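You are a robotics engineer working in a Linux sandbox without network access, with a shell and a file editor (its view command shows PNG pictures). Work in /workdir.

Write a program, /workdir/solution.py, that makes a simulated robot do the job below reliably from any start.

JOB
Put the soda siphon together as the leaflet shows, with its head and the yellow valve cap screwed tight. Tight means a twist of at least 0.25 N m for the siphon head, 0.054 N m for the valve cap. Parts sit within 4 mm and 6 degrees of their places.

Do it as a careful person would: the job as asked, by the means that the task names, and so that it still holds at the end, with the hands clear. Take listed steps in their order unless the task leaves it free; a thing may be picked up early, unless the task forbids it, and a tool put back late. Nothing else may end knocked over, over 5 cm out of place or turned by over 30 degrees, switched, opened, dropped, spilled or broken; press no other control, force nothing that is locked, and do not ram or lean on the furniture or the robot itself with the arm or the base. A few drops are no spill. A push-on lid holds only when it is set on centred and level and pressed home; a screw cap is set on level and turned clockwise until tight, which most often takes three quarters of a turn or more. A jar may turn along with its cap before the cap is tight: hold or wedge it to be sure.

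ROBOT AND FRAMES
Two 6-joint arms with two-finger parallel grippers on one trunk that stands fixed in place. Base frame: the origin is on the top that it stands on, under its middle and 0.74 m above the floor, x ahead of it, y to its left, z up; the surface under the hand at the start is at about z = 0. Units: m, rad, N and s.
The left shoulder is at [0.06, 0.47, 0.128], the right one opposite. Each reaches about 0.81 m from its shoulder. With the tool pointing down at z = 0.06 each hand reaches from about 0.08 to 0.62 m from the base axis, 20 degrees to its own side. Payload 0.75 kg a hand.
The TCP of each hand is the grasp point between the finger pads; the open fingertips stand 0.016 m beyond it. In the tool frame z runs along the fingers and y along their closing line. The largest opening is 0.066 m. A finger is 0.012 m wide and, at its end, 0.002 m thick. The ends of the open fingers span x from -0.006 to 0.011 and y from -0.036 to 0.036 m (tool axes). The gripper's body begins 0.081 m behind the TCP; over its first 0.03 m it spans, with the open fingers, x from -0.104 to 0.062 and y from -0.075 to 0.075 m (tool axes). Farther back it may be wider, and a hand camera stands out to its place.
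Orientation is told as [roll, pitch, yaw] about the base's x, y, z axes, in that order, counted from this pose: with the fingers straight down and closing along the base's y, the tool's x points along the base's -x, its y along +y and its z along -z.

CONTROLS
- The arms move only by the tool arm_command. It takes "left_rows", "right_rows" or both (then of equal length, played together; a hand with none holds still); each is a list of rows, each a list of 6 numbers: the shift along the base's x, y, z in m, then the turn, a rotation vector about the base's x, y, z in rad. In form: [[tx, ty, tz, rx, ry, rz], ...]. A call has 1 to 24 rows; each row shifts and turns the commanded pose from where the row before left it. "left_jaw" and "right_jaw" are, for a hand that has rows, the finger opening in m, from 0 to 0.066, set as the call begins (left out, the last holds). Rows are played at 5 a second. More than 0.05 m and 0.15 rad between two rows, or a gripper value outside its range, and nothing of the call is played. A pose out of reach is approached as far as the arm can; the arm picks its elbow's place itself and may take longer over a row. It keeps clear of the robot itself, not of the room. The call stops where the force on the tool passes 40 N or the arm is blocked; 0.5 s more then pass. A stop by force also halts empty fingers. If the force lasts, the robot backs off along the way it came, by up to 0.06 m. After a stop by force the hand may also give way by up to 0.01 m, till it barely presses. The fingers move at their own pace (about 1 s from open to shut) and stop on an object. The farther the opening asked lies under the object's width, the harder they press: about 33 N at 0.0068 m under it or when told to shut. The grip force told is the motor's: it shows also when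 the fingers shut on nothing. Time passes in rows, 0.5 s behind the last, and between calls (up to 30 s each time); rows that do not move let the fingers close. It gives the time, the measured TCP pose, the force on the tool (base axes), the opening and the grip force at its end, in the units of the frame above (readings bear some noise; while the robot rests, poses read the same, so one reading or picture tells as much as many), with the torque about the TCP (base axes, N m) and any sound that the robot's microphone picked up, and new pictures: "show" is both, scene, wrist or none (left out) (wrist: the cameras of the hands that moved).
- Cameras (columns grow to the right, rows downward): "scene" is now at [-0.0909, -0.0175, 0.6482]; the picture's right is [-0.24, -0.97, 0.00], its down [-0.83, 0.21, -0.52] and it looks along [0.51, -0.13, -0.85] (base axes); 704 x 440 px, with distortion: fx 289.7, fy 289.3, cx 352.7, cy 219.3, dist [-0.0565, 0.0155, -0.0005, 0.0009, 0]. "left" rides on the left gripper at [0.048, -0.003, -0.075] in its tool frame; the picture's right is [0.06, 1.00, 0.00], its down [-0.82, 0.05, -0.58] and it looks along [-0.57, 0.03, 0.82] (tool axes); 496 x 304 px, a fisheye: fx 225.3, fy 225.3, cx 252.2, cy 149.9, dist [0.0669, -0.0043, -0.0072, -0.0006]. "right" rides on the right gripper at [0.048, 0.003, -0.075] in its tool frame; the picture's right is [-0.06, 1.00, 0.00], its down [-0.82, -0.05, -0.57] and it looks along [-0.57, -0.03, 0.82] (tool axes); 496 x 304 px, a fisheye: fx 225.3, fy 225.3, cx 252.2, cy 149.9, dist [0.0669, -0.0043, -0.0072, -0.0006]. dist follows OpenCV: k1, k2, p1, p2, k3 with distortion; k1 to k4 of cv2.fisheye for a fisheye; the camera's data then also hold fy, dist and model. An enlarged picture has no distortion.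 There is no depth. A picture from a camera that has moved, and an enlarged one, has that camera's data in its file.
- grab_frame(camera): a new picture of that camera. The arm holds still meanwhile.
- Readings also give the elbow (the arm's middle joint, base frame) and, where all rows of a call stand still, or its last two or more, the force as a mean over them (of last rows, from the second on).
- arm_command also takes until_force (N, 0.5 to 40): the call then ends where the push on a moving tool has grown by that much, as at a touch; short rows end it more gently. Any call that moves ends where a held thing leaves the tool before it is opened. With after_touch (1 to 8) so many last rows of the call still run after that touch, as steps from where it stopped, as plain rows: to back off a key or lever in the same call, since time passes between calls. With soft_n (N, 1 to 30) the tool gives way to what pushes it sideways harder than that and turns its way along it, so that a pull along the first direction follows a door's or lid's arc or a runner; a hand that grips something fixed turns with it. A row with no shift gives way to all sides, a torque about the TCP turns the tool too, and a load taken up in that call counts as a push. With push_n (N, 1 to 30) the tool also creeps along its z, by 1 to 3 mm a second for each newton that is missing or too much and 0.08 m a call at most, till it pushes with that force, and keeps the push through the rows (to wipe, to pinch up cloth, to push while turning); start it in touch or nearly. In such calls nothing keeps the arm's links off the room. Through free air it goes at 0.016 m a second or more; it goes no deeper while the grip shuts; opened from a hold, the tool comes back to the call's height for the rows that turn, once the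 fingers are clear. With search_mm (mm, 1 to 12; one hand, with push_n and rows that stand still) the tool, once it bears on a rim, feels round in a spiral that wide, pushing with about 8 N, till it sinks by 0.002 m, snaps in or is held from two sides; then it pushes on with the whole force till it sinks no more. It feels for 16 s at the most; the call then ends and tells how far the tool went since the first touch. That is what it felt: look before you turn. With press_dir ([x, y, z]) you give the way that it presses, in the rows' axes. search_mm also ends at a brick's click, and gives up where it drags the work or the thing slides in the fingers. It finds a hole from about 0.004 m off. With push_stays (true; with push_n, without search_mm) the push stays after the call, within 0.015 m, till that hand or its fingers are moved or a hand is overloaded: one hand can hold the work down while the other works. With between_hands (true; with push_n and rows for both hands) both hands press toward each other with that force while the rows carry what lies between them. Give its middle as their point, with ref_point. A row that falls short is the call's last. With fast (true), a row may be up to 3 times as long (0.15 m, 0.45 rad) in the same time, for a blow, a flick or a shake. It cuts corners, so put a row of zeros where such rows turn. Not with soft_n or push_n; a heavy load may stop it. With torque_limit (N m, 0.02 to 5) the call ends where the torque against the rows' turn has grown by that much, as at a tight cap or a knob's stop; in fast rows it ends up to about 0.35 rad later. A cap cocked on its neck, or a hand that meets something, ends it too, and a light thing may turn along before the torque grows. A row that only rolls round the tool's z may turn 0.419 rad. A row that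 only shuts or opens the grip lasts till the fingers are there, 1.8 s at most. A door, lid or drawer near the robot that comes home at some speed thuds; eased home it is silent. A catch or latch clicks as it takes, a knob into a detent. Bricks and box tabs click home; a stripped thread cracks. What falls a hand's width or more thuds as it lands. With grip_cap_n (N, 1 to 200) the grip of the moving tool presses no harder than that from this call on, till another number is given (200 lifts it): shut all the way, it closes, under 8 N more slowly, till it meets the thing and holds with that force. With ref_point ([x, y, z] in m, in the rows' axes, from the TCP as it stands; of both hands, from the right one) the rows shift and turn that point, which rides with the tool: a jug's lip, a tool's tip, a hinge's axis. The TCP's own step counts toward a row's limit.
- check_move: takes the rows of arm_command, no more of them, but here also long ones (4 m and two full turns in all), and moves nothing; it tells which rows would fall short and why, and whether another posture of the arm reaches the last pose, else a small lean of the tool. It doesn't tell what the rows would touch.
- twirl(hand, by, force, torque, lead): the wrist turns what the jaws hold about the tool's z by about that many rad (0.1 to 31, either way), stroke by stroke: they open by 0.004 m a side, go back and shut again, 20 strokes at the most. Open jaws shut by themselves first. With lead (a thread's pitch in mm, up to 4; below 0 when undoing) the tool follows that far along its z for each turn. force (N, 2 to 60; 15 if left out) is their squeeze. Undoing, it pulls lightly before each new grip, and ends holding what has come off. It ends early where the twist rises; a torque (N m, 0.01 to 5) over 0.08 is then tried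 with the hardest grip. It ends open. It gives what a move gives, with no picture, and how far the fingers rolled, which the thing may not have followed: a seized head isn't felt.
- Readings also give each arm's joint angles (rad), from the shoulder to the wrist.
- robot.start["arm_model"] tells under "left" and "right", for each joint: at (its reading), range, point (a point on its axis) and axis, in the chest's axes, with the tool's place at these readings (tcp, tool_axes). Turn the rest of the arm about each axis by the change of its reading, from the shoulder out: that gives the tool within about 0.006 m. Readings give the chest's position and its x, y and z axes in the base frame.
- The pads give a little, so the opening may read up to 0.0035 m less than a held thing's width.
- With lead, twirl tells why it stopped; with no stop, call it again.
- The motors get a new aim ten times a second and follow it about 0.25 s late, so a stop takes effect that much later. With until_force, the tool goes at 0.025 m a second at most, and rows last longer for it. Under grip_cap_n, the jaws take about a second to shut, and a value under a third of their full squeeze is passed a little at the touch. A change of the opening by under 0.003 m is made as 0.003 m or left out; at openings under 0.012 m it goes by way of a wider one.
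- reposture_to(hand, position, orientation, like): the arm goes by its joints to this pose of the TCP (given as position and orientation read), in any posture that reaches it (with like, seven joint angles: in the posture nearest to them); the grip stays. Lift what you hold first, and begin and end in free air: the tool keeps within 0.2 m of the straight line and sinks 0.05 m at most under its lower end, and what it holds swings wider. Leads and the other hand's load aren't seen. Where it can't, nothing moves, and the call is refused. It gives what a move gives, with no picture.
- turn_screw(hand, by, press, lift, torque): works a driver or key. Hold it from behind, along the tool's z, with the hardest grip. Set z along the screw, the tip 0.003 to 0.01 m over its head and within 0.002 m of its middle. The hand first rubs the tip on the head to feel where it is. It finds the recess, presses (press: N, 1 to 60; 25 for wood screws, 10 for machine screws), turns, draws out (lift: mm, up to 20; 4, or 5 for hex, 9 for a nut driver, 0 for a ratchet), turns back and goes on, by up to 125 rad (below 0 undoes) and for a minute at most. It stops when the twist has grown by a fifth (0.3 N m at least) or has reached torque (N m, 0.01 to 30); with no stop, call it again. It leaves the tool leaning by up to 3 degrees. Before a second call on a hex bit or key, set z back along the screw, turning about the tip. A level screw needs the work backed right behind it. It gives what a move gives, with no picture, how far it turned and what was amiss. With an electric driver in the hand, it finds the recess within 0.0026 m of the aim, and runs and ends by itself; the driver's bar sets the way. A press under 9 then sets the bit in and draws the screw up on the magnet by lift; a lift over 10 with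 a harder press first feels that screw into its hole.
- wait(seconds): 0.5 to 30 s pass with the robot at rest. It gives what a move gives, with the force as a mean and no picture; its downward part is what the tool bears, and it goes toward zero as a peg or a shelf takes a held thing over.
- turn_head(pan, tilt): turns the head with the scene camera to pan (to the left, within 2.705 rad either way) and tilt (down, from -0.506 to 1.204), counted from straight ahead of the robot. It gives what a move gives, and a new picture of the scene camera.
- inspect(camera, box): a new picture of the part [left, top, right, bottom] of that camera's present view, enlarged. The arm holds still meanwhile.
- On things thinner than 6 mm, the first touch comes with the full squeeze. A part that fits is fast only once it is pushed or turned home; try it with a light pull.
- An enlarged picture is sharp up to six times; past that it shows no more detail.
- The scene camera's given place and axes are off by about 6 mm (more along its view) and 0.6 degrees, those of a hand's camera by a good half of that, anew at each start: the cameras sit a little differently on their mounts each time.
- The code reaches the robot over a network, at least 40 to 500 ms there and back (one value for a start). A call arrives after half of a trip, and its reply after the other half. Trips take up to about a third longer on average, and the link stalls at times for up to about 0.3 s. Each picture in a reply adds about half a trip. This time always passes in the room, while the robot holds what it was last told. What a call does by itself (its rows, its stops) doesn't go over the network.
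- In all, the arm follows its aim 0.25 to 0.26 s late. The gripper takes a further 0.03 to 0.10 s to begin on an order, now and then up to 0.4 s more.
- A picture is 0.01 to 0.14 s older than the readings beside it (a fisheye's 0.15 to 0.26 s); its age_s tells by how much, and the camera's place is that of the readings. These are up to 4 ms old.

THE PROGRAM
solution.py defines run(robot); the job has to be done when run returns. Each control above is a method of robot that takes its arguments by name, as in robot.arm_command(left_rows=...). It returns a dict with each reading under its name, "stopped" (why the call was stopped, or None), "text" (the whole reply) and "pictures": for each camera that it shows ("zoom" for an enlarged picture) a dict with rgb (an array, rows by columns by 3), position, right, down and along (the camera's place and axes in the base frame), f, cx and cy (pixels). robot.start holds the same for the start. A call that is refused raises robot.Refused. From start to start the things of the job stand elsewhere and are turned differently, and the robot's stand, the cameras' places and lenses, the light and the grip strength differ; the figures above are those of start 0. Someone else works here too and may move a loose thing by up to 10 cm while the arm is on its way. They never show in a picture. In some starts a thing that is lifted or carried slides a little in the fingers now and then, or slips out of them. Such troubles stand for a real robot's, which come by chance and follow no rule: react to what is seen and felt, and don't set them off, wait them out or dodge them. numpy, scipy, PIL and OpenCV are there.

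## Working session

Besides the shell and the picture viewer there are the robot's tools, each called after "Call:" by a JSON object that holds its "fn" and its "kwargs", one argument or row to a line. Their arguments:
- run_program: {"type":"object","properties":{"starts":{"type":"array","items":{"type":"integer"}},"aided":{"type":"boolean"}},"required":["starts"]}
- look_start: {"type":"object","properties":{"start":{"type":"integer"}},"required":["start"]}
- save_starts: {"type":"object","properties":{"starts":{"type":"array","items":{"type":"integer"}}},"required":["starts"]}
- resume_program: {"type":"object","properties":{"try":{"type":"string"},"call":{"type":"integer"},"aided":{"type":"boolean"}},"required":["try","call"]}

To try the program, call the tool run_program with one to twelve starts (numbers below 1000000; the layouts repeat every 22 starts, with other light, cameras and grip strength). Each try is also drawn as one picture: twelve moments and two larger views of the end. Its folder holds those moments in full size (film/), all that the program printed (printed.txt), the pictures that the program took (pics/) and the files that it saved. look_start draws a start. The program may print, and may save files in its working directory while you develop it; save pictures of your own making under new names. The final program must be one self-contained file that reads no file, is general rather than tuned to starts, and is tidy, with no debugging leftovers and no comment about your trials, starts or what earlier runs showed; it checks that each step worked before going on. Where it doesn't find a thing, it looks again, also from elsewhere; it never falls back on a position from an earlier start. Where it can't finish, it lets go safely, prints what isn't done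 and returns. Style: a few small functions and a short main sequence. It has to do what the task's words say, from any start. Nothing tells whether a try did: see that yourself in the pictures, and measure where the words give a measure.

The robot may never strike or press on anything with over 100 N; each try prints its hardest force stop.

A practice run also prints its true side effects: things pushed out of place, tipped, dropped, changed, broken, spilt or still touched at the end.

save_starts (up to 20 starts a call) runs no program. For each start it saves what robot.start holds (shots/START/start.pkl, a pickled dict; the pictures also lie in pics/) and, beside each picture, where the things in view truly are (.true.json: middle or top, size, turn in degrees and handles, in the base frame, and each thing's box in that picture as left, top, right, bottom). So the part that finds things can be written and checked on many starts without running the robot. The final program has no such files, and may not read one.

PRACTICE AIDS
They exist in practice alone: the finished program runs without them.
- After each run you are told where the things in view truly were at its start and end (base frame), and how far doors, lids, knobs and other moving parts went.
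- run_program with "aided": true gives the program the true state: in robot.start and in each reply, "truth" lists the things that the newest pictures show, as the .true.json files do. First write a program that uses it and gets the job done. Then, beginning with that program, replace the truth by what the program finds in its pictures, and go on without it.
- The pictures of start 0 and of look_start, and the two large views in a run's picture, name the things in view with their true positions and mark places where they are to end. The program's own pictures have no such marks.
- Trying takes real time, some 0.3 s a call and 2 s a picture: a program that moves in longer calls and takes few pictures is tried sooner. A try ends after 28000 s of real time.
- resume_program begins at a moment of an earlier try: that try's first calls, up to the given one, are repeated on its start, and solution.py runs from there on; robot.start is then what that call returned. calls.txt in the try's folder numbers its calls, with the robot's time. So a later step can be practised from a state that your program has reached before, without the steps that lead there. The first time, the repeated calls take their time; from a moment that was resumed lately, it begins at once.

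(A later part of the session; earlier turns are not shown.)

```bash
cd /workdir; cat src/c_arm.py
```

```text
# ---------------------------------------------------------------- arms

AXES = np.array([Z, Y, Y, Z, Y, Z])
LINKS = np.array([0*Z, 0.06*X + 0.3*Z, 0.3*Z, 0*Z, 0.2*Z, 0*Z])
LIMITS = np.array([[-3.054, -1.815, 0.035, -3.054, -1.833, -3.054], [3.054, 1.222, 3.107, 3.054, 2.199, 3.054]])
FINE = np.array([0.3*MM, 0.3*MM, 1*MM, 0.015, 0.015, 0.015])
OPEN, EMPTY = 0.066, 0.004

# The gripper in its tool frame (mm): a finger's y counts from its pad; balls are centre and radius.
FINGER_EDGES = np.array([[(17, 20, -25), (9, 1.55, 16)], [(6, 0, 16), (-1, 0, 16)], [(-1, 0, 16), (-23.3, 6.17, -45)]])
FINGER = np.array([(9, 0, 16), (9, 2, 16), (-1, 0, 16), (-1, 2, 16), (17, 0, -25), (17, 20, -25), (-8, 20, -25),
                   (22, 6, -80), (22, 40, -80), (-30, 6, -80), (-30, 40, -80), (-23.3, 6, -45)])
FINGER_HULLS = Hull(FINGER), Hull(FINGER*[1, -1, 1])
FINGER_BALLS = np.array([(3, 2, 9, 7), (2, 10, -20, 15), (0, 20, -52, 22)])
HAND_HULLS = [Hull([*product(*spans)]) for spans in (((-22, 22), (-75, 75), (-72, -108)), ((-28, 28), (-28, 28), (-81, -230)),
                                                     ((-104, -40), (-23, 23), (-81, -125)), ((35, 62), (-9, 9), (-70, -100)))]
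FOREARM_BALLS = np.array([(0, 0, z, 40) for z in (-60, -130, -200)])
HAND_BALLS = np.array([*((0, y, -90, 25) for y in (-58, -20, 20, 58)), (46, 0, -84, 22), (-82, 0, -102, 31), (-45, 0, -102, 28),
                       (0, 0, -125, 38), (0, 0, -170, 42), (0, 0, -210, 45)])


def placed(pose, balls):
    return np.array([(*pose(np.multiply(centre, MM)), radius*MM) for *centre, radius in balls])


def eased(count):
    """Fractions of a way, for that many rows at full pace, that start and end gently."""
    count = int(1.5*count) + 1
    return (1 - np.cos(np.pi*np.arange(1, count + 1)/count))/2


def lead(q, way):
    """How far ahead of the joints the aim has to be for them to move that way."""
    stretch = max(0., q[1] + 0.4)
    return (way*np.array([2.5, 9 + 14*stretch, 7, 4, 4, 2]) - [0, 6 + 30*stretch, 0, 0, 0, 0])*1e-3


class Arm:
    """One arm. Its soft joints are steered one by one against their friction, and what its camera shows corrects
    its readings. Poses and `joints` are the best guess at the true ones; `q` and `aim` are as read and as told."""

    def __init__(self, robot, side):
        self.robot, self.side = robot, side
        self.shoulder = np.array([0.06, 0.47 if side == 'left' else -0.47, 0.128])
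        self.offset, self.q, self.travelled = np.zeros(6), np.zeros(6), 0.
        self.camera, self.mount, self.load = Camera(robot, side, robot.start['pictures'][side], self), Pose(), None
        camera = self.camera.pose
        self.read(robot.start)
        self.aim, self.mount = self.solve(Pose(DOWN, self.pose.p)), self.pose.inv() @ camera

    @property
    def joints(self):
        return self.q + self.offset

    def frames(self, q):
        """The frames at the far ends of the six links; the last one is the tool's."""
        frames = [Pose(p=self.shoulder)]
        for angle, axis, link in zip(q, AXES, LINKS):
            R = frames[-1].R @ rotation(angle*axis)
            frames.append(Pose(R, frames[-1].p + R @ link))
        return frames[1:]

    def jacobian(self, q, point):
        frames = self.frames(q)
        axes = np.array([frame.R @ axis for frame, axis in zip(frames, AXES)])
        return np.c_[np.cross(axes, point - [self.shoulder, *(frame.p for frame in frames[:5])]), axes].T

    def solve(self, pose):
        """The joint angles for a tool pose; for one out of reach, those of the stretched arm."""
        x, y, z = pose.p - norm(LINKS[4])*pose.z - self.shoulder
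        upper, fore, kink = norm(LINKS[1]), norm(LINKS[2]), np.arctan2(LINKS[1, 0], LINKS[1, 2])
        bend = np.arccos(np.clip((x*x + y*y + z*z - upper**2 - fore**2)/(2*upper*fore), -1, 1))
        lean = np.arctan2(np.hypot(x, y), z) - np.arctan2(fore*np.sin(bend), upper + fore*np.cos(bend))
        W = (rotation(np.arctan2(y, x)*Z) @ rotation((lean + bend)*Y)).T @ pose.R
        return np.array([np.arctan2(y, x), lean - kink, bend + kink, np.arctan2(W[1, 2], W[0, 2]),
                         np.arccos(np.clip(W[2, 2], -1, 1)), np.arctan2(W[2, 1], -W[2, 0])])

    def read(self, reply):
        side = self.side
        tool = Pose(Rotation.from_euler('xyz', reply[side + '_orientation']).as_matrix() @ DOWN, reply[side + '_position'])
        q = np.delete(reply[side + '_joint angles'], 2)*([-1, 1, 1, -1, 1, -1] if side == 'left' else 1)
        weights = np.r_[1, 1, 1, .15, .15, .15]
        J = weights[:, None]*self.jacobian(q, tool.p)
        q = q + np.linalg.solve(J.T @ J + 4e-4*np.eye(6), J.T @ (weights*(tool - self.frames(q)[-1])))
        self.q, self.travelled = q, self.travelled + norm(q - self.q)
        self.reply, self.width = reply, reply[side + '_grip_width']
        self.place()

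    def place(self):
        self.pose = self.frames(self.joints)[-1]
        self.camera.pose = self.pose @ self.mount
        if self.load:
            self.load.follow()

    def bare(self, width):
        """A twin with empty fingers at that opening."""
        twin = copy(self)
        twin.load, twin.width = None, width
        return twin

    def blockers(self):
        fingers = [Body(hull, self.pose @ Pose(p=side*self.width/2*Y)) for hull, side in zip(FINGER_HULLS, (1, -1))]
        return fingers + [Body(hull, self.pose) for hull in HAND_HULLS]

    def balls(self, postures):
        """For each row of joint angles, the balls that cover forearm, hand and load."""
        finger = FINGER_BALLS + [0, self.width/2/MM, 0, 0]
        balls = np.vstack([HAND_BALLS, finger, finger*[1, -1, 1, 1]])*MM
        balls = np.vstack([balls, placed(self.load.local, self.load.balls)]) if self.load else balls
        balls, riders = np.tile(np.vstack([FOREARM_BALLS*MM, balls]), (len(postures), 1, 1)), len(FOREARM_BALLS)
        for joint in range(5, -1, -1):
            turns = Rotation.from_rotvec(np.outer(postures[:, joint], -AXES[joint])).as_matrix()
            moved = balls[:, riders*(joint > 2):, :3]
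            moved[:] = (moved + LINKS[joint]) @ turns
        return balls + np.r_[self.shoulder, 0]

    def send(self, aims, **options):
        """Plays joint aims as rows; gives whether all of them were played."""
        poses = [self.frames(self.aim)[-1]]
        for aim in np.clip(aims, *(LIMITS + [[0.02], [-0.02]])):
            step = self.frames(aim)[-1] - poses[-1]
            count = 1 + int(max(norm(step[:3])/0.04, norm(step[3:])/0.13, *np.abs(aim - self.aim)/0.13))
            poses += [self.frames(q)[-1] for q in np.linspace(self.aim, aim, count + 1)[1:]]
            self.aim = aim
        while rows := [(after - before).tolist() for before, after in zip(poses, poses[1:25])]:
            least, poses = self.width - 0.004 if self.load and not options else -1, poses[24:]
            self.read(self.robot.arm_command(**{self.side + '_rows': rows}, **options))
            astray = poses[1:] and norm(self.frames(self.q)[-1].p - poses[0].p) > 0.035
            if self.reply['stopped'] or self.width < least or astray:
                self.aim = self.q + lead(self.q, 0)
                return False
        return True

    def drive(self, aims):
        if not self.send(aims):
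            raise Setback(f'the {self.side} arm was stopped ({self.reply["stopped"] or "it fell short or its load slipped"})')

    def follow(self, path):
        """Moves along a path of joint angles, with the aim so far ahead of each joint as its friction needs."""
        path = np.vstack([self.q, path - self.offset])
        ways = np.clip(np.diff(path, axis=0)*len(path)/0.004, -1, 1)
        aims = [q + lead(q, way) for q, way in zip(path, [ways[0], *ways])]
        self.drive([*aims, aims[-1], path[-1] + lead(path[-1], 0)])
        self.aim = self.q + lead(self.q, 0)

    def line(self, start, goal, pace):
        """Joint angles along the straight way from joint angles to a tool pose, at pace (m a row)."""
        pose, path = self.frames(start)[-1], [start]
        step = goal - pose
        for share in eased(max(norm(step[:3]), norm(step[3:])/5)/pace):
            path.append(self.solve(pose.moved(share*step[:3], share*step[3:])))
        return np.unwrap(path, axis=0)[1:]

    def move(self, goal, pace=0.008):
        self.follow(self.line(self.joints, goal, pace))

    def nudge(self, change, point, way):
        """One small step of a point; gives the joints' new ways. Shoulder and elbow only turn back where it pays."""
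        J, options = self.jacobian(self.joints, point)/FINE[:, None], []
        for used in product([1], [1, 0], [1, 0], [1], [1], [1]):
            step = np.linalg.solve((J*used).T @ (J*used) + 400*np.eye(6), (J*used).T @ (change/FINE))
            options.append((norm(J @ step - change/FINE)**2 + 0.8*np.sum((used*(step*way <= 0))[1:3]), step))
        step = min(options, key=lambda option: option[0])[1]
        new_way = np.clip(way + step/[4e-3, 1e-6, 1e-6, 4e-3, 4e-3, 4e-3], -1, 1)
        self.drive([self.aim + step + lead(self.q + step, new_way) - lead(self.q, way)])
        return new_way

    def glide(self, goal, point=np.zeros(3), step=3*MM, give=9*MM):
        """Takes a point of the tool frame straight to its place in small, corrected steps.

        Ends early, and eases off, where something holds it back by `give`; gives the distance that is left."""
        along, way, slack = unit(goal(point) - self.pose(point)), np.zeros(6), self.aim - self.q - lead(self.q, 0)
        for count in range(int(1.5*norm(goal(point) - self.pose(point))/step) + 9, -1, -1):
            error = np.r_[goal(point) - self.pose(point), (goal - self.pose)[3:]]
            strain = self.aim - self.q - lead(self.q, way) - slack
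            there = norm(error/FINE) < 2.2
            if there or not count or norm(self.jacobian(self.joints, self.pose(point))[:3] @ strain) > give:
                break
            far = max(error[:3] @ along - step/2, 0)
            way = self.nudge(0.6*error + np.r_[along*(min(far, step) - 0.6*far), 0, 0, 0], self.pose(point), way)
        if way.any():
            self.drive([self.q + lead(self.q, 0) + slack + strain*(1 if there else 0.3)])
        return norm(goal(point) - self.pose(point))

    def roll(self, angle, pace, advance=0., **options):
        """Turns the wrist at pace (rad a row) while the tool goes ahead; gives whether it got all the way."""
        end = self.solve(self.frames(self.aim)[-1] @ Pose(p=advance*Z))
        end[5] = self.aim[5] + angle
        return self.send(np.linspace(self.aim, end, int(abs(angle)/pace) + 2)[1:], **options)

    def jaws(self, opening, **options):
        self.send([self.aim]*(2 + int(abs(opening - self.width)/0.012)), **{self.side + '_jaw': opening}, **options)

    def calibrate(self):
        """Finds how the camera sits on the hand from where it sees the fingers."""
        matches, camera, tool = [], self.camera.pose, self.pose
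        for opening in (0.03, OPEN):
            self.jaws(opening)
            edges = FINGER_EDGES + self.width/2/MM*Y
            fingers = Body(Shape(bars=[[(*edge, 0)] for edge in (*edges, *edges*[1, -1, 1])]), tool)
            self.camera.pose = camera
            match = search(self.camera.zoom(tool([0*Z]), 0.048), fingers, 0.012, 0.012)
            if match.score > SURE:
                matches.append(match._replace(body=fingers))
        for _ in range(2):
            adjust(matches, self.camera, camera, spread(0.004, 0.007))
        self.mount = tool.inv() @ self.camera.pose
        self.place()
```

```bash
cd /workdir; cat src/d_cell.py
```

```text
# ---------------------------------------------------------------- the things of the job

def column(heights, radius):
    return [(0, 0, z, radius) for z in heights]


SPOUT = (-21, 0, 46.8), (-36, 0, 48.8), (-43, 0, 47), (-48.2, 0, 40.3), (-54, 0, 26)

# What a thing is like. Lengths are in its own frame, whose origin is the middle of the face that it sits on.
#   shape, balls: its outline, and balls (mm) that cover it
#   level, sunk, slot: the height of its origin as it stands ready, the height under which the drying block hides it,
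#       and its place along that block
#   falls, rests: how else it may come to lie, as its tilt and its roll about its own axis (degrees),
#       and the tilts in which it may be put down
#   tint, mark: its colour, and the height and radius of the patch that shows it
#   pad, hold, width, force, tilts: the point of the tool that takes it, at what height, how wide it is there,
#       how hard it may be squeezed, and the tilts of the tool that suit
#   flank, holds: the height at which it is taken when it lies, and the heights that serve only to put it down again
#   seat, entry, lifts: the height of its place in the siphon, how far over that it first meets the part below,
#       and the heights over that place by which it is lowered
#   pitch, torque: for a threaded part, its thread's pitch and the twist that it is tightened with
KINDS = {
    'bottle': dict(
        shape=Shape([(0, 0), (46, 0, 'cs'), (46, 15, 'cs'), (46, 134.5, 's'), (42, 146, 's'), (35.3, 154, 's'),
                     (22, 172, 's'), (18.6, 180, 's'), (18.5, 186, 'cs'), (18.5, 209), (19, 209, 's'), (19, 220),
                     (18, 222, 'c'), (15, 222, 'c'), (13.5, 220.5, 'c'), (13.5, 170), (0, 170)]),
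        balls=column((12, 40, 68, 96, 122), 49) + column((160,), 32) + column((190, 210), 20),
        tint=(-1, 0, 1), mark=(0.11, 0.045), pad=(0, 0, 0.006), hold=0.186, width=0.037, tilts=(-1.57, -1.65, -1.5)),
    'neck sleeve': dict(
        shape=Shape([(9.4, -48), (9.4, -50, 'c'), (11.8, -50), (12.8, -49, 'cs'), (12.8, 0), (17.5, 0, 'cs'), (17.5, 5, 'c'),
                     (10.6, 5, 'c'), (9.4, 3.8, 'c'), (9.4, -50)]),
        balls=column((-5,), 18) + column((-35,), 15), level=0.056, sunk=-0.022, slot=0.07,
        falls=[(84.5, 0), (0, 0), (180, 0)], rests=(84.5, 0), tint=(-0.5, 0, 1), mark=(0.005, 0.0175),
        pad=(0.002, 0, 0.009), hold=0.0025, width=0.035, flank=-0.018, holds=(-0.0225, -0.01, -0.04),
        tilts=(0.6, 0.5, 0.7, 0.8, 0.9), seat=0.222, entry=0.05, lifts=(0.038, 0.007)),
    'sealing ring': dict(
        shape=Shape([(4.7, 0), (4.7, -6, 'c'), (8.7, -6, 'c'), (8.7, 0), (17.5, 0, 'cs'), (17.5, 8, 'c'), (6.2, 8, 'c'),
                     (4.7, 6.5, 'c'), (4.7, 0)]),
        balls=column((4,), 18), level=0.034, sunk=0., slot=0., falls=[(0, 0), (180, 0), (90, 0)], rests=(0, 90),
        tint=(1, -1, 0), mark=(0.008, 0.0175), pad=(0.005, 0, 0.012), hold=0.007, width=0.034, force=8, holds=(0.003,),
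        tilts=(0.5, 0.6, 0.7, 0.8), seat=0.227, entry=0.006, lifts=(0.002,)),
    'riser tube': dict(
        shape=Shape([(0, -190.5), (4, -190.5, 'cs'), (4, 0), (9, 0, 'cs'), (8.9, 13.5, 'c'), (2.5, 13.5, 'c'), (0, 13.5)]),
        balls=column(range(5, -190, -21), 10), level=0.1965, sunk=-0.1625, slot=-0.07,
        falls=[(88.5, 0), (80, 0), (101, 0), (113, 0)], rests=(88.5,), tint=(-0.6, 0, 1), mark=(0.011, 0.009),
        pad=(0.002, 0, 0.009), hold=0.007, width=0.018, holds=(-0.07, -0.02, -0.12, -0.17),
        tilts=(0.9, 1.0, 1.1, 1.2, 1.3, 0.8, 0.7), seat=0.235, entry=0.1905, lifts=(0.178, 0.11, 0.04, 0.007)),
    'siphon head': dict(
        shape=Shape([(19.5, 0), (24.8, 0, 'cs'), (24.8, 29.2, 'c'), (21.5, 29.2, 'cs'), (21.5, 45, 'c'), (20.1, 52, 'o'),
                     (10.9, 60, 'c'), (4.9, 60, 's'), (4.9, 69.8), (3.9, 71, 'c'), (0, 71), (0, 42), (19.5, 42)],
                    bars=[*([(start, end, 5.4)] for start, end in zip(SPOUT, SPOUT[1:])),
                          [((21, y, z), (51, y, z2), 1.2) for y in (-5.7, 5.7) for z, z2 in ((47.5, 38.6), (51.7, 44))]]),
        balls=column((22, 50), 25) + [(42, 0, 46, 16), (-46, 0, 36, 18)], falls=[*product([102], (78, 94, 110, -78, -94, -110))],
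        rests=(0, 102), tint=(-1, 0, 0.7), mark=(0.035, 0.025), hold=0.014, width=0.0496, flank=0.021,
        holds=(0.022, 0.01, 0.066), tilts=(0., 0.6, 0.9), seat=0.2055, entry=0.044, lifts=(0.036, 0.02, 0.007), pitch=0.0025, torque=0.47),
    'valve cap': dict(
        shape=Shape([(5, 14), (5, 0, 'c'), (9.85, 0, 'cs'), (9.9, 16.5, 'o'), (9.72, 17.22, 'o'), (9.21, 17.76, 'o'), (8.4, 18, 'o'),
                     (0, 18), (0, 14), (5, 14)]),
        balls=column((10,), 12), falls=[(90, 0), (180, 0)], rests=(0, 90),
        tint=(0, 0.9, -1), mark=(0.012, 0.009), hold=0.008, width=0.02, force=22, holds=(0.009,),
        tilts=(0., 0.6, 0.9), seat=0.266, entry=0.011, lifts=(0.002,), pitch=0.00125, torque=0.15)}


class Thing(Body):
    """A thing of the job. It rests with its direction `up` on top, or rides on a parent (a hand or the bottle).
    `held` is the height at which a hand has it or is about to take it."""

    level, up, falls, pad, force, holds, held, pitch = 0., Z, (), (0, 0, 0.012), 200, (), 0., 0.
    pose, parent, local, handled, fitted, tracked = None, None, None, False, False, False

    def __init__(self, name):
        vars(self).update(KINDS[name], name=name)
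        self.opening, self.flank = min(OPEN, self.width + 0.031), KINDS[name].get('flank', self.hold)

    def put(self, pose, parent=None):
        """Takes it to be at that pose, or to be lost, and to ride on that parent."""
        self.pose, self.parent, self.local, self.tracked = pose, parent, parent and parent.pose.inv() @ pose, False

    def follow(self):
        if self.parent:
            self.pose = self.parent.pose @ self.local

    def upright(self, position, up=Z):
        return Pose(self.pose.moved(turn=arc(self.pose.R @ up, Z)).R, position)

    def is_loose(self):
        """Whether it is neither in the drying block, nor in a hand, nor on the bottle."""
        return self.sunk == -1 and not self.parent

    def is_built_in(self):
        return self.fitted or self.name == 'bottle'

    def depth(self, up):
        """How far it reaches under its origin with that direction of its own on top."""
        return np.max(self.shape.corners @ [norm(up[:2]), -up[2]])

    def unrest(self, cosines):
        """How far each of the tilts with these cosines is from the nearest one in which it may be put down."""
        return np.abs(np.subtract.outer(np.arccos(0.999*cosines), np.radians(self.rests))).min(-1)

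    def settle(self):
        """Sets it down on what it rests on, unless it may still be on its way."""
        if self.fitted or not self.parent:
            self.put(self.upright([*self.pose.p[:2], self.level], self.up), self.parent)

    def prior(self):
        """The covariance of its pose, in its own axes, before it is looked at."""
        aside = MM if self.fitted else 6*MM
        play = self.play([aside, aside, 0.3*MM], 0.005, 0.3) + spread(0, norm(self.up[:2])*np.r_[.03, .03, .3])
        axes = np.kron(np.eye(2), self.pose.R)
        return axes.T @ (self.play(3*MM, 0.04, 0.12) if self.parent and not self.fitted else play) @ axes

    def twins(self, fallen):
        """Twins that stand as it stood at first, or that have fallen, in every turn, with their marks over the origin."""
        for tilt, roll in self.falls if fallen else [(0, 0)]:
            for spin in SPINS[:1 if self.shape.round and not tilt % 180 else None]:
                twin, R = copy(self), Rotation.from_euler('ZYZ', [spin, *np.radians([tilt, roll])]).as_matrix()
                twin.up, twin.sunk = R[2], -1. if fallen else KINDS[self.name].get('sunk', -1.)
                twin.level = self.depth(R[2]) if fallen else KINDS[self.name].get('level', 0.)
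                yield twin.at(Pose(R, [*-self.mark[0]*R[:2, 2], twin.level]))


# ---------------------------------------------------------------- keeping track

SCENE_DOUBT, JOINT_DOUBT = spread(0.006, 0.01), np.diag(np.array([0.015, 0.03, 0.03, 0.04, 0.05, 0.04])**2)


class Tracker:
    """A Kalman filter over the scene camera's pose, the offsets of the arms' joints and each thing's pose on its parent."""

    def __init__(self, scene, arms, things):
        self.scene, self.arms, self.things = scene, arms, things
        self.slots = {item: slice(6*i, 6*i + 6) for i, item in enumerate([scene, *arms, *things])}
        self.covariance = block_diag(SCENE_DOUBT, JOINT_DOUBT, JOINT_DOUBT, *np.zeros((len(things), 6, 6)))

    def loosen(self, item, covariance):
        self.covariance[self.slots[item], self.slots[item]] += covariance

    def age(self, cameras, things, afresh):
        """Allows for what may have shifted since the last look; afresh, for much more."""
        self.loosen(self.scene, SCENE_DOUBT*(0.05 if afresh and self.scene in cameras else 1e-4))
        for arm in self.arms:
            self.loosen(arm, JOINT_DOUBT*(0.3 if afresh and arm.camera in cameras else 3e-4 + 0.05*min(arm.travelled, 4)**0.5))
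            arm.travelled = 0.
        for thing in (thing for thing in self.things if thing.pose):
            if not thing.tracked or afresh and thing in things:
                thing.follow()
                thing.settle()
                self.covariance[self.slots[thing]] = self.covariance[:, self.slots[thing]] = 0
                self.loosen(thing, thing.prior()*(3 if afresh and not thing.fitted else 1))
            elif thing in things:
                self.loosen(thing, thing.prior()*(0.1 if thing.parent else 0.02))
            thing.tracked = True
        self.shift(np.zeros(len(self.covariance)))

    def shift(self, change):
        steps = {item: Pose(rotation(change[slot][3:]), change[slot][:3]) for item, slot in self.slots.items()}
        self.scene.pose = self.scene.pose @ steps[self.scene]
        for arm in self.arms:
            arm.offset = arm.offset + change[self.slots[arm]]
            arm.place()
        for thing in (thing for thing in self.things if thing.pose):
            thing.pose, thing.local = thing.pose @ steps[thing], thing.parent and thing.local @ steps[thing]
            thing.follow()

    def sway(self, item, point):
        """How a point that rides on a camera, an arm or a thing shifts and turns as the state changes."""
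        rates = self.sway(item.parent, point) if getattr(item, 'parent', None) else np.zeros((6, len(self.covariance)))
        if item in self.arms:
            rates[:, self.slots[item]] = item.jacobian(item.joints, point)
        elif item in self.slots:
            rates[:, self.slots[item]] = np.kron(np.eye(2), item.pose.R)
            rates[:3, self.slots[item]][:, 3:] = np.cross(item.pose.R.T, point - item.pose.p).T
        return rates

    def doubt(self, item, other, point):
        """How far, at worst, two items may be off against each other at a point."""
        rates = (self.sway(item, point) - self.sway(other, point))[:3]
        return 2.5*np.linalg.eigvalsh(rates @ self.covariance @ rates.T)[-1]**0.5

    def absorb(self, match):
        """Makes all poses agree with a match, unless it is too much at odds with them; gives whether it did."""
        view, thing, change = match.view, match.body, np.zeros(len(self.covariance))
        weights = match.weights/(6 + match.weights.sum()*(0.15*MM/view.scale(thing))**2)
        for _ in range(3):
            rates = view.rates(thing.pose(match.points), match.normals, thing.pose.p)
            rates = rates @ (self.sway(thing, thing.pose.p) - self.sway(view.eye, thing.pose.p))
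            news, pull = misfit(match) + rates @ change, self.covariance @ rates.T*weights
            gain = np.linalg.solve(np.eye(len(change)) + pull @ rates, pull)
            self.shift(gain @ news - change)
            change = gain @ news
        if news*weights @ (news - rates @ change) > 25:
            self.shift(-change)
            return False
        self.covariance -= gain @ rates @ self.covariance
        self.covariance = (self.covariance + self.covariance.T)/2
        return True


# ---------------------------------------------------------------- seeing and moving in the cell

SPINS = np.radians(np.arange(0, 360, 10))
MAST = [(0.01, 0, 0, 0.055), *((0.01 - 0.2*z, 0, z, 0.035) for z in np.arange(0.05, 0.6, 0.05))]
BASE = [(0, 0, 0.09, 0.065), (-0.11, 0, 0, 0.06), *((0.07*np.cos(a), 0.07*np.sin(a), z, 0.045) for a in SPINS[::4] for z in (0, 0.05))]
ROBOT = np.vstack([MAST, *(np.add(BASE, (0.06, y, 0, 0)) for y in (0.47, -0.47))])
LEAFLET = np.array([(0.25 + 0.5*z, y, z, 0.03) for y in np.arange(-0.65, -0.09, 0.05) for z in np.arange(0, 0.26, 0.05)])
TABLE_TOP = (0.2, 0, -1000, 1000)
BLOCK, BLOCK_SIZE = [*product(np.linspace(-92, 92, 9), (-27, 0, 27), [14], [20])], np.array([0.105, 0.04, 0.034])
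BENDS = np.sin(np.pi*np.outer(np.linspace(0, 1, 40), range(1, 6)))/np.arange(1, 6)**1.5
ROWS_PER_RAD = np.array([14, 14, 12, 10, 10, 9])


def squeeze(margin, enough, power=4):
    return np.maximum(1 - margin/enough, 0)**power


def gaps(balls, obstacles):
    """How far each of the balls is from the nearest obstacle."""
    lots = np.array_split(balls[..., :3].reshape(-1, 3), 1 + balls.size//2000)
    nearest = np.concatenate([(cdist(lot, obstacles[:, :3]) - obstacles[:, 3]).min(1) for lot in lots])
    return nearest.reshape(balls.shape[:-1]) - balls[..., 3]


class Cell:
    """The robot and what is known of the things before it."""

    def __init__(self, robot):
        self.robot, self.things = robot, [Thing(name) for name in KINDS]
        self.bottle, self.block, self.dice = self.things[0], Pose(p=-Z), np.random.default_rng(0)
        self.snags, self.dead_ends = [], 0
        self.left, self.right = self.arms = Arm(robot, 'left'), Arm(robot, 'right')
        self.scene = Camera(robot, 'scene', robot.turn_head(pan=0., tilt=1.15)['pictures']['scene'])
        self.cameras = self.left.camera, self.right.camera, self.scene
        self.tracker = Tracker(self.scene, self.arms, self.things)

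    def other(self, arm):
        return self.left if arm.side == 'right' else self.right

    def shift_bottle(self, shift):
        self.bottle.put(self.bottle.pose.moved(shift))
        for thing in self.things:
            thing.follow()

    def place_block(self):
        """Lays the drying block under the parts that stand in it."""
        racked = [thing for thing in self.things if thing.pose and thing.sunk > -1]
        if racked:
            x, y, _ = racked[0].pose.p - racked[-1].pose.p if len(racked) > 1 else self.block.R[:, 0]
            self.block = Pose(rotation(np.arctan2(y, x)*Z), racked[-1].pose.p*[1, 1, 0]) @ Pose(p=-racked[-1].slot*X)

    def subject(self, camera, thing):
        """The thing amid all that may hide it from the camera."""
        others = [(other.parent or other, other) for other in self.things if other is not thing and other.pose]
        others += [(arm, body) for arm in self.arms for body in arm.blockers()[:2 if arm.camera is camera else None]]
        group = None if thing.parent in self.arms and thing.parent.camera is camera else thing.parent or thing
        return thing.amid(*([body for owner, body in others if (owner is group) == mate] for mate in (False, True)))

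    def observe(self, cameras, things, points, radius, afresh=False):
        """Looks at the points with each camera, for the things and for what is on the bottle along with that.

        The things that are hardest to mistake come first, and narrow the search for the rest. Gives those seen."""
        reply, middle, seen = self.robot.wait(seconds=0.5), np.mean(points, 0), []
        for arm in self.arms:
            arm.read(reply)
        bottle, sleeve, ring, tube, head, cap = self.things
        order = head, ring, *[sleeve][ring.parent is bottle:], bottle, tube, cap
        things = [thing for thing in order if thing in things or thing.parent in things]
        self.tracker.age(cameras, things, afresh)
        views = [camera.zoom(np.array(points), radius + max(self.reach(camera, thing, middle) for thing in things)) for camera in cameras]
        for thing in things*2:
            matches = [self.sight(view, thing, middle) for view in views if view and (thing, view) not in seen]
            for match in sorted(matches, key=lambda match: -match.score):
                if match.score > LIKELY and self.tracker.absorb(match):
                    seen.append((thing, match.view))
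        return {thing for thing, _ in seen}

    def reach(self, camera, thing, point):
        return np.clip(self.tracker.doubt(thing, camera, point), 3*MM, 0.028)

    def sight(self, view, thing, point):
        """The best match for a thing that is expected; it counts the less the wider the search had to be."""
        reach = self.reach(view.eye, thing, point)
        match = search(view, self.subject(view.eye, thing), reach, (0.03 + 2.4*reach)*(2 if thing.parent else 1))
        return match._replace(body=thing, score=match.score - 4*reach)

    def grounded(self, twin, ray):
        """Slides a twin along a line of sight till it rests on the drying block or else on the table."""
        for twin.level in (twin.level + BLOCK_SIZE[2]*twin.is_loose(), twin.level):
            twin.pose = twin.pose.moved(ray*(twin.level - twin.pose.p[2])/ray[2])
            if np.all(np.abs(self.block.inv()(twin.pose(np.mean(twin.balls, 0)[2]*MM*Z))[:2]) < BLOCK_SIZE[:2]):
                break
        return twin

    def spot(self, camera, twins, screens):
        """The best match for any of the twins of a thing on the patches of its colour."""
        best, thing, (height, radius) = NO_MATCH, twins[0], twins[0].mark
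        spots = camera.patches(thing.tint, thing.pose(height*Z)[2], radius)
        for spot in [spot for spot in spots if not camera.screened(spot, screens)][:10]:
            if best.score < 0.6 and (view := camera.zoom(spot - np.outer([-1, 0, 1], max(height - 0.04, 0)*Z), radius + 0.045)):
                trials = [(score, twin, pose) for twin in twins
                          for score, pose in scatter(view, twin.at(twin.pose.moved(spot*[1, 1, 0])), 0.035, 0, 2, 4)]
                leaders = {(*twin.up.round(2), round(np.sign(pose.R[0, 0])*twin.up[2])): (twin, pose)
                           for _, twin, pose in sorted(trials, key=lambda trial: trial[0])}
                for twin, pose in leaders.values():
                    twin = self.grounded(twin.at(pose), pose(height*Z) - camera.pose.p)
                    if not camera.screened(twin.pose(height*Z), screens):
                        best = better(best, marked(search(view, twin, 0.015, 0.08), height, radius))
        return best

    def locate(self, camera, thing):
        """Looks for a thing as it stood at first and, where it may have fallen, lying; gives whether it was found."""
        screens = np.vstack([ROBOT[ROBOT[:, 2] < 0.38], *self.balls_of_things([thing])])*[1, 1, 1, 0.6]
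        screens = np.vstack([screens, LEAFLET[LEAFLET[:, 1] < -0.22] + [0.1, 0, 0, 0.006]])
        subject = self.subject(camera, thing)
        best = self.spot(camera, [*subject.twins(False)], screens)
        if thing.falls and (thing.handled or best.score < SURE):
            best = better(best, self.spot(camera, [*subject.twins(True)], screens))
        if best.score > SURE:
            thing.up, thing.level, thing.sunk = best.body.up, best.body.level, best.body.sunk
            thing.put(best.body.pose)
            self.tracker.age([], [thing], True)
            self.tracker.absorb(best._replace(body=thing))
        return best.score > SURE

    def balls_of_things(self, ignore):
        return [placed(thing.pose, thing.balls) for thing in self.things if thing.pose and thing not in ignore]

    def clutter(self, ignore):
        """Balls that cover what stands on the table."""
        return np.vstack([ROBOT, LEAFLET, placed(self.block, BLOCK), *self.balls_of_things(ignore)])

    def obstacles(self, arm, ignore=(), with_other=True):
        other = self.other(arm)
        clutter = self.clutter([self.left.load, self.right.load, *ignore])
        return np.vstack([TABLE_TOP, clutter, *other.balls(other.joints[None])[:with_other]])

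    def strain(self, arm, postures, obstacles):
        """How near each posture comes to obstacles, to the joints' limits, to a straight elbow or wrist and to
        a wrist over the waist, and how high it holds a load."""
        upper, fore = postures[:, 1], postures[:, 1] + postures[:, 2]
        out = LINKS[1, 0]*np.cos(upper) + LINKS[1, 2]*np.sin(upper) + LINKS[2, 2]*np.sin(fore)
        room = np.c_[postures - arm.offset - LIMITS[0], LIMITS[1] - postures + arm.offset, postures[:, [2, 4]] - 0.2, 3*(out - 0.06)]
        balls = arm.balls(postures)
        gap, height = gaps(balls, obstacles), balls[:, -1, 2]*bool(arm.load)
        return (3*squeeze(gap, 0.04) + 1000*np.maximum(-gap, 0)).sum(1) + 3*squeeze(room, 0.2).sum(1) + 2*height**2

    def awkward(self, arm, poses, obstacles):
        """How ill each of the tool poses is suited for fine work."""
        q = np.array([arm.solve(pose) for pose in poses])
        wrists, fingers = (np.array([pose.p - back*pose.z for pose in poses]) - arm.shoulder for back in (0.2, 0.02))
        beyond = np.maximum(norm(wrists) - 0.6, 0) + np.maximum(0.147 - norm(fingers[:, :2]), 0)
        bends = 12*squeeze(q[:, 2], 1.2, 2) + 3*squeeze(q[:, 4], 0.6, 2) + 0.02*q[:, 3]**2 + 0.05*(q[:, 3] - arm.q[3])**2
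        return self.strain(arm, q, obstacles) + bends + 2000*beyond

    def route(self, arm, end, obstacles):
        """Joint angles on a way to these: the straight one, bent by ever finer trials till it keeps clear."""
        straight, mean, size = np.linspace(arm.joints, end, len(BENDS)), np.zeros((5, 6)), np.full((5, 6), 0.6)
        for count in [400] + [100]*24:
            bends = self.dice.normal(mean, size, (count, 5, 6))
            bends[0] = mean
            routes = straight + BENDS @ bends
            strains = self.strain(arm, routes.reshape(-1, 6), obstacles).reshape(count, -1)
            costs = ((strains + 0.03)*norm(np.gradient(routes, axis=1)*ROWS_PER_RAD)).sum(1)
            best = bends[np.argsort(costs)[:10]]
            mean, size = best.mean(0), 0.6*size + 0.4*best.std(0)
        return routes[costs.argmin()]

    def travel(self, arm, goal):
        obstacles = self.obstacles(arm)
        route = self.route(arm, arm.solve(goal), obstacles + [0, 0, 0, 0.008])
        room = gaps(arm.balls(route), obstacles).min(1)
        if room.min() < min(room[0], room[-1], 0.012) - 0.004:
            raise Setback(f'the {arm.side} arm finds no clear way')
        way = np.cumsum(norm(np.diff(route, axis=0, prepend=route[:1])*ROWS_PER_RAD))
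        arm.follow(np.transpose([np.interp(eased(way[-1])*way[-1], way, angles) for angles in route.T]))
        if norm(arm.pose.p - goal.p) > 0.02:
            raise Setback(f'the {arm.side} arm does not reach its place')

    def park(self, arm):
        goal = Pose(tool_axes(0, -0.1), [0.27, 0.45, 0.27] if arm is self.left else [0.22, -0.45, 0.33])
        if norm(arm.pose.p - goal.p) > 0.03:
            self.travel(arm, goal)
```

```bash
cd /workdir; head -260 src/e_job.py
```

```text
# ---------------------------------------------------------------- taking and placing

TILTS = -0.7, -0.45, -0.2, 0., 0.25, 0.5, 0.75, 0.95  # the tilts of the tool that the table allows
SIDEWAYS = 1.2, 1.4, 1.6, -1.2, -1.4, -1.6, -1.8  # tilts of the tool against the axis of a part that lies
DETOUR = 18  # the cost of putting a part down and taking it anew

# A way to take a part: the tool's pose in the part's frame, the height at which it holds the part,
# and whether the part can go on to its seat like that.
Grip = namedtuple('Grip', 'cost arm pose hold proper')


def grip_pose(part, hold, axes):
    """The tool's pose in the part's frame."""
    return Pose(axes, hold*Z - axes @ part.pad)


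def backed(pose, distance):
    return pose.moved(distance*(0.2*Z - pose.z))


def seat_of(part, below):
    """Where a part's origin belongs, on the axis of a thing below it."""
    return below.pose((part.seat - below.level)*Z)


def rise(part):
    return part.pose.p[2] - part.seat


def overreach(cell, places):
    """By how much a bottle at these places would be too far for the right hand to work on its top."""
    return norm((places - cell.right.shoulder)[..., :2]) - 0.435


def can_turn(cell, arm, part, grip):
    """Whether an arm can screw a part on with that grip."""
    return part.pitch > 0 and arm is cell.right and grip.z[2] < -0.985 and overreach(cell, cell.bottle.pose.p) < 0.003


def placing(cell, arm, part, below, grip):
    """The best way round to hold a part over its seat: its cost, and the part's pose on the seat."""
    seats, obstacles = [Pose(rotation(spin*Z), seat_of(part, below)) for spin in SPINS], cell.obstacles(arm, [part], False)
    costs = sum(cell.awkward(arm.bare(part.width), [seat.moved(lift*Z) @ grip for seat in seats], obstacles)
                for lift in (last_lift(part, grip(part.pad)[2]) + 0.005, part.entry + 0.015))
    if can_turn(cell, arm, part, grip):
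        costs += [2*abs(arm.solve(seat @ grip)[5] + STROKE) for seat in seats]
    return costs.min(), seats[costs.argmin()]


def last_lift(part, hold):
    """The height over its seat at which a part is let go: more, where the fingers are under the face that it sits on."""
    return part.lifts[-1] if hold > -0.005 else 0.016 - hold


def proper_grips(cell, arm, part, below):
    """Grips with which a part can go on to its seat; with nothing named below it, grips to work it where it is."""
    upright = part.up[2] > 0.9
    hold, tilts = (part.hold, part.tilts) if upright else (part.flank, SIDEWAYS)
    for rank, tilt in enumerate(tilts[:1 if part.pitch and not below else None]):
        grips, cost = [grip_pose(part, hold, tool_axes(spin, tilt)) for spin in SPINS], 0.3*rank
        if below and not can_turn(cell, arm, part, grips[0]):
            cost += placing(cell, arm, part, below, grips[0])[0] + (20 if part.pitch else 6*(arm is cell.right))
        for spin, grip in zip(SPINS, grips):
            at_lever = 32*np.sin(spin)**4 + 2*np.sin(spin)**2 if upright and not part.shape.round else 0
            if upright or part.pose.R[2] @ grip.z < -0.55:
                yield Grip(cost + at_lever, arm, grip, hold, True)


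def makeshift_grips(arm, part):
    """Grips from above that serve to move a part to a free place, and to turn it to one of its resting tilts."""
    uprights = np.array([tool_axes(0, tilt)[2] for tilt in TILTS])
    for (rank, hold), spin, tilt, lean in product(enumerate(part.holds), SPINS, TILTS, (0, -0.3, 0.3)):
        axes = part.pose.R.T @ tool_axes(spin, tilt) @ rotation(lean*X)
        missing, skew = part.unrest(uprights @ axes[2]).min(), abs(axes[2, 1])
        span = np.max(np.minimum(np.abs(part.shape.corners - [0, hold]), 0.035) @ [np.sqrt(abs(1 - skew**2)), skew])
        cost = DETOUR + rank + 20*missing + 10*skew**2 + 1000*max(span - part.opening/2 + 0.002, 0)
        yield Grip(cost, arm, grip_pose(part, hold, axes), hold, False)


def rated(cell, part, grips):
    """One arm's grips, each lifted clear of what the part rests on, and with the cost of getting there added."""
    arm, floor, poses, costs = grips[0].arm, part.pose.p[2] - part.depth(part.pose.R[2]), [], []
    for grip in grips:
        pose = part.pose @ grip.pose
        lift = max(floor + 0.0015 + abs(pose.R[2, 1])*part.opening/2 - pose(FINGER[:4]*MM)[:, 2].min(), 0)
        snagged = sum(squeeze(norm(pose.p - snag.p)/0.04 + norm((pose.R - snag.R).ravel()), 1, 1) for snag in cell.snags)
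        poses.append(pose.moved(lift*Z))
        costs.append(grip.cost + 30*pose.R[2, 1]**2 + 800*lift + 30*snagged)
    obstacles = cell.obstacles(arm, [part], with_other=part is cell.bottle)
    costs += sum(cell.awkward(arm.bare(part.opening), [backed(pose, back) for pose in poses], obstacles) for back in (0, .03, .06))
    return [grip._replace(cost=cost, pose=part.pose.inv() @ pose) for grip, cost, pose in zip(grips, costs, poses)]


def choose_grip(cell, arms, part, below=None):
    """The best proper grip for any of these arms, unless a loose part is so hard to take that a makeshift one pays."""
    proper = [grips for arm in arms if (grips := [*proper_grips(cell, arm, part, below)])]
    least = min((grip.cost for grips in proper for grip in grips), default=0)
    options = [grip._replace(cost=grip.cost - least) for grips in proper for grip in rated(cell, part, grips)]
    if part.holds and part.is_loose() and all(grip.cost > DETOUR for grip in options):
        options += [grip for arm in arms for grip in rated(cell, part, [*makeshift_grips(arm, part)])]
    return min(options, key=lambda grip: grip.cost)


def look(cell, cameras, thing, points, radius):
    """Looks for a thing where it is expected and, failing that, all around there."""
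    if not any(cell.observe(cameras, [thing], points, radius, afresh) for afresh in (False, True)):
        raise Setback(f'the {thing.name} is not where it was seen')


def look_at(cell, arm, part):
    points = part.pose(np.outer([part.held, min(part.shape.height - 0.015, part.held + 0.045)], Z))
    look(cell, [arm.camera], part, points, min(part.shape.radius + 0.014, 0.033))


def grasp(cell, part, grip):
    """Closes in on a part under the hand's camera and takes hold of it. A grip that fails is remembered as a snag."""
    arm, part.held = grip.arm, grip.hold
    cell.snags.append(part.pose @ grip.pose)
    arm.jaws(part.opening)
    cell.travel(arm, backed(part.pose @ grip.pose, 0.065 if part.pose.p[2] < 0.25 else 0.028))
    for back, step in ((0.025, 7*MM), (0., 3*MM), (0., 3*MM)):
        look_at(cell, arm, part)
        if arm.glide(backed(part.pose @ grip.pose, back), step=step, give=6*MM + step) > 0.01:
            raise Setback(f'the hand does not get to the {part.name}')
    clamp(arm, part, 0.84*part.width if grip.hold == part.hold else EMPTY)
    cell.snags.pop()


def clamp(arm, part, least):
    arm.jaws(0., grip_cap_n=part.force)
    if arm.width < least:
        raise Setback(f'the fingers missed the {part.name}')


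def let_go(arm, part, distance):
    arm.jaws(min(OPEN, arm.width + 0.019))
    arm.load, part.squash = None, np.eye(3)
    arm.move(backed(arm.pose, distance))


def fetch(cell, part, below):
    """Lifts a part from where it is; gives the arm that has it."""
    if part.parent in cell.arms:
        return part.parent
    grip = choose_grip(cell, cell.arms, part, below)
    if part.is_loose() and (part.pitch or grip.cost > 10) and make_room(cell, part):
        grip = choose_grip(cell, cell.arms, part, below)
    if grip.cost > 150:
        cell.dead_ends += 1
        raise Setback(f'no hand can get at the {part.name}')
    arm, depth = grip.arm, part.entry - rise(part) if part.parent else part.sunk + part.depth(Z)
    cell.park(cell.other(arm))
    grasp(cell, part, grip)
    part.put(part.pose, arm)
    if part.name == 'sealing ring':
        part.squash = np.eye(3) - min(1 - (arm.width + 0.0004)/0.035, 0.2)*np.outer(part.local.R[1], part.local.R[1])
    arm.load, part.sunk, part.handled = part, -1., True
    if arm.glide(arm.pose.moved((max(depth, 0) + 0.015)*Z), step=5*MM, give=0.015) > 0.007:
        raise Setback(f'the {part.name} does not come up')
    seen = attempt(look_at, cell, arm, part)
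    if not grip.proper:
        put_down(cell, arm)
    if not (seen and grip.proper):
        raise Setback(f'the {part.name} has to be taken anew')
    return arm


def put_down(cell, arm):
    """Lowers the part in the hand onto a free place till it touches, as near to a resting tilt as the hand allows."""
    part, grip, obstacles = arm.load, arm.load.local.inv(), cell.obstacles(arm)
    rests = [Pose(R, part.depth(R[2])*Z) for R in (tool_axes(0, tilt) @ part.local.R for tilt in np.arange(-1.2, 1.2, 0.03))]
    rest = min(rests, key=lambda pose: part.unrest(pose.z[2]) - 100*min(*placed(pose @ grip, HAND_BALLS) @ [0, 0, 1, -1], 0))
    places = np.repeat([*product(np.arange(0.1, 0.4, 0.04), np.arange(-0.32, 0.33, 0.04), [0])], 18, axis=0)
    poses = [Pose(rotation(spin*Z), place) @ rest @ grip for place, spin in zip(places, np.resize(SPINS[::2], len(places)))]
    costs = sum(cell.awkward(arm, [pose.moved(lift*Z) for pose in poses], obstacles) for lift in (0.015, 0.06))
    costs += 30*squeeze(gaps(np.c_[places, 0*costs], cell.clutter([part])), 0.13, 2) + 3*norm(places - part.pose.p)
    cell.travel(arm, poses[costs.argmin()].moved(0.06*Z))
    arm.glide(poses[costs.argmin()].moved(-0.006*Z), step=4*MM, give=6*MM)
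    part.put(None)
    let_go(arm, part, 0.05)


def watch(cell, arm, hand, tilt):
    """Sets an arm's camera to look at the bottle's neck from the side, clear of the other hand at that pose."""
    other = cell.other(arm)
    obstacles = np.vstack([cell.obstacles(arm), other.balls(other.solve(hand)[None])[0]])
    poses = [Pose(tool_axes(spin, tilt), cell.bottle.pose.p + 0.28*Z) for spin in SPINS]
    poses = [pose.moved(-0.12*unit(pose.z*[1, 1, 0])) for pose in poses]
    arm.jaws(OPEN)
    cell.travel(arm, poses[np.argmin(cell.awkward(arm, poses, obstacles) + [0.3*abs(pose.z @ hand.z - 0.5) for pose in poses])])
    look(cell, [arm.camera], cell.bottle, cell.bottle.pose([0.2*Z]), 0.05)


def look_around(cell, part, below):
    """Looks from all sides at a held part and at where it is to go in."""
    mouth = seat_of(part, below) + (part.entry - part.depth(Z))*Z
    for afresh in False, True:
        seen = cell.observe(cell.cameras, [cell.bottle, part], [mouth - 0.015*Z, mouth + 0.025*Z], 0.035, afresh)
        if part in seen and seen & {below, cell.bottle} or rise(part) < part.entry:
            return
    raise Setback(f'the cameras do not show the {part.name} over the {below.name}')


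def lined_up(cell, part, below, lift):
    """The tool's pose for a held part at lift over its seat."""
    return part.upright(seat_of(part, below if part.entry - lift < 0.03 else cell.bottle) + lift*Z) @ part.local.inv()


def set_on(cell, arm, part, below):
    """Carries the held part to the bottle and lowers it into its place, watched by the other hand's camera."""
    grip, last = part.local.inv(), last_lift(part, part.held)
    seat = placing(cell, arm, part, below, grip)[1]
    cell.travel(arm, seat.moved((part.entry + (0.016 if part.pitch else 0.03))*Z) @ grip)
    watch(cell, cell.other(arm), seat @ grip, -1.9 if part.pitch else 0.7)
    look_at(cell, arm, part)
    look_around(cell, part, below)
    arm.move(lined_up(cell, part, below, part.entry + 0.012))
    look_around(cell, part, below)
    for lift in (part.entry + 0.006, *part.lifts[:-1], last, last, last):
        step = (3 if part.entry - lift < 0.02 or part.pitch else 6)*MM
        arm.glide(lined_up(cell, part, below, lift), part.local(-min(part.entry, lift)*Z), step, 3*MM + step)
        look_around(cell, part, below)
        if rise(part) < min(last + 0.007, part.entry - 0.0015):
            return
    raise Setback(f'the {part.name} does not go down into its place')


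def expect_seated(cell, part, below):
    part.up, part.squash = Z, np.eye(3)
    part.put(part.upright(seat_of(part, below)), cell.bottle)


def shows_on_bottle(cell, part):
    looks = (cell.observe(cell.cameras, [cell.bottle], part.pose([0*Z]), 0.04, afresh) for afresh in (False, True))
    return any(part in seen and rise(part) > -0.0026 for seen in looks)


def is_seated(cell, part):
    error = part.pose - part.upright(seat_of(part, cell.bottle))
    return norm(error[:3]*[1, 1, 1.4]) < 0.0036 and norm(error[3:]) < 0.08


def stack(cell, part, below):
    arm = fetch(cell, part, below)
    set_on(cell, arm, part, below)
    expect_seated(cell, part, below)
    let_go(arm, part, 0.04)


# ---------------------------------------------------------------- screwing

STROKE = 2.8


def hold_bottle(cell):
    grasp(cell, cell.bottle, choose_grip(cell, [cell.left], cell.bottle))


def make_room(cell, part):
    """If need be, carries the bottle to a free place close by where a hand can get at a loose part or else where
```

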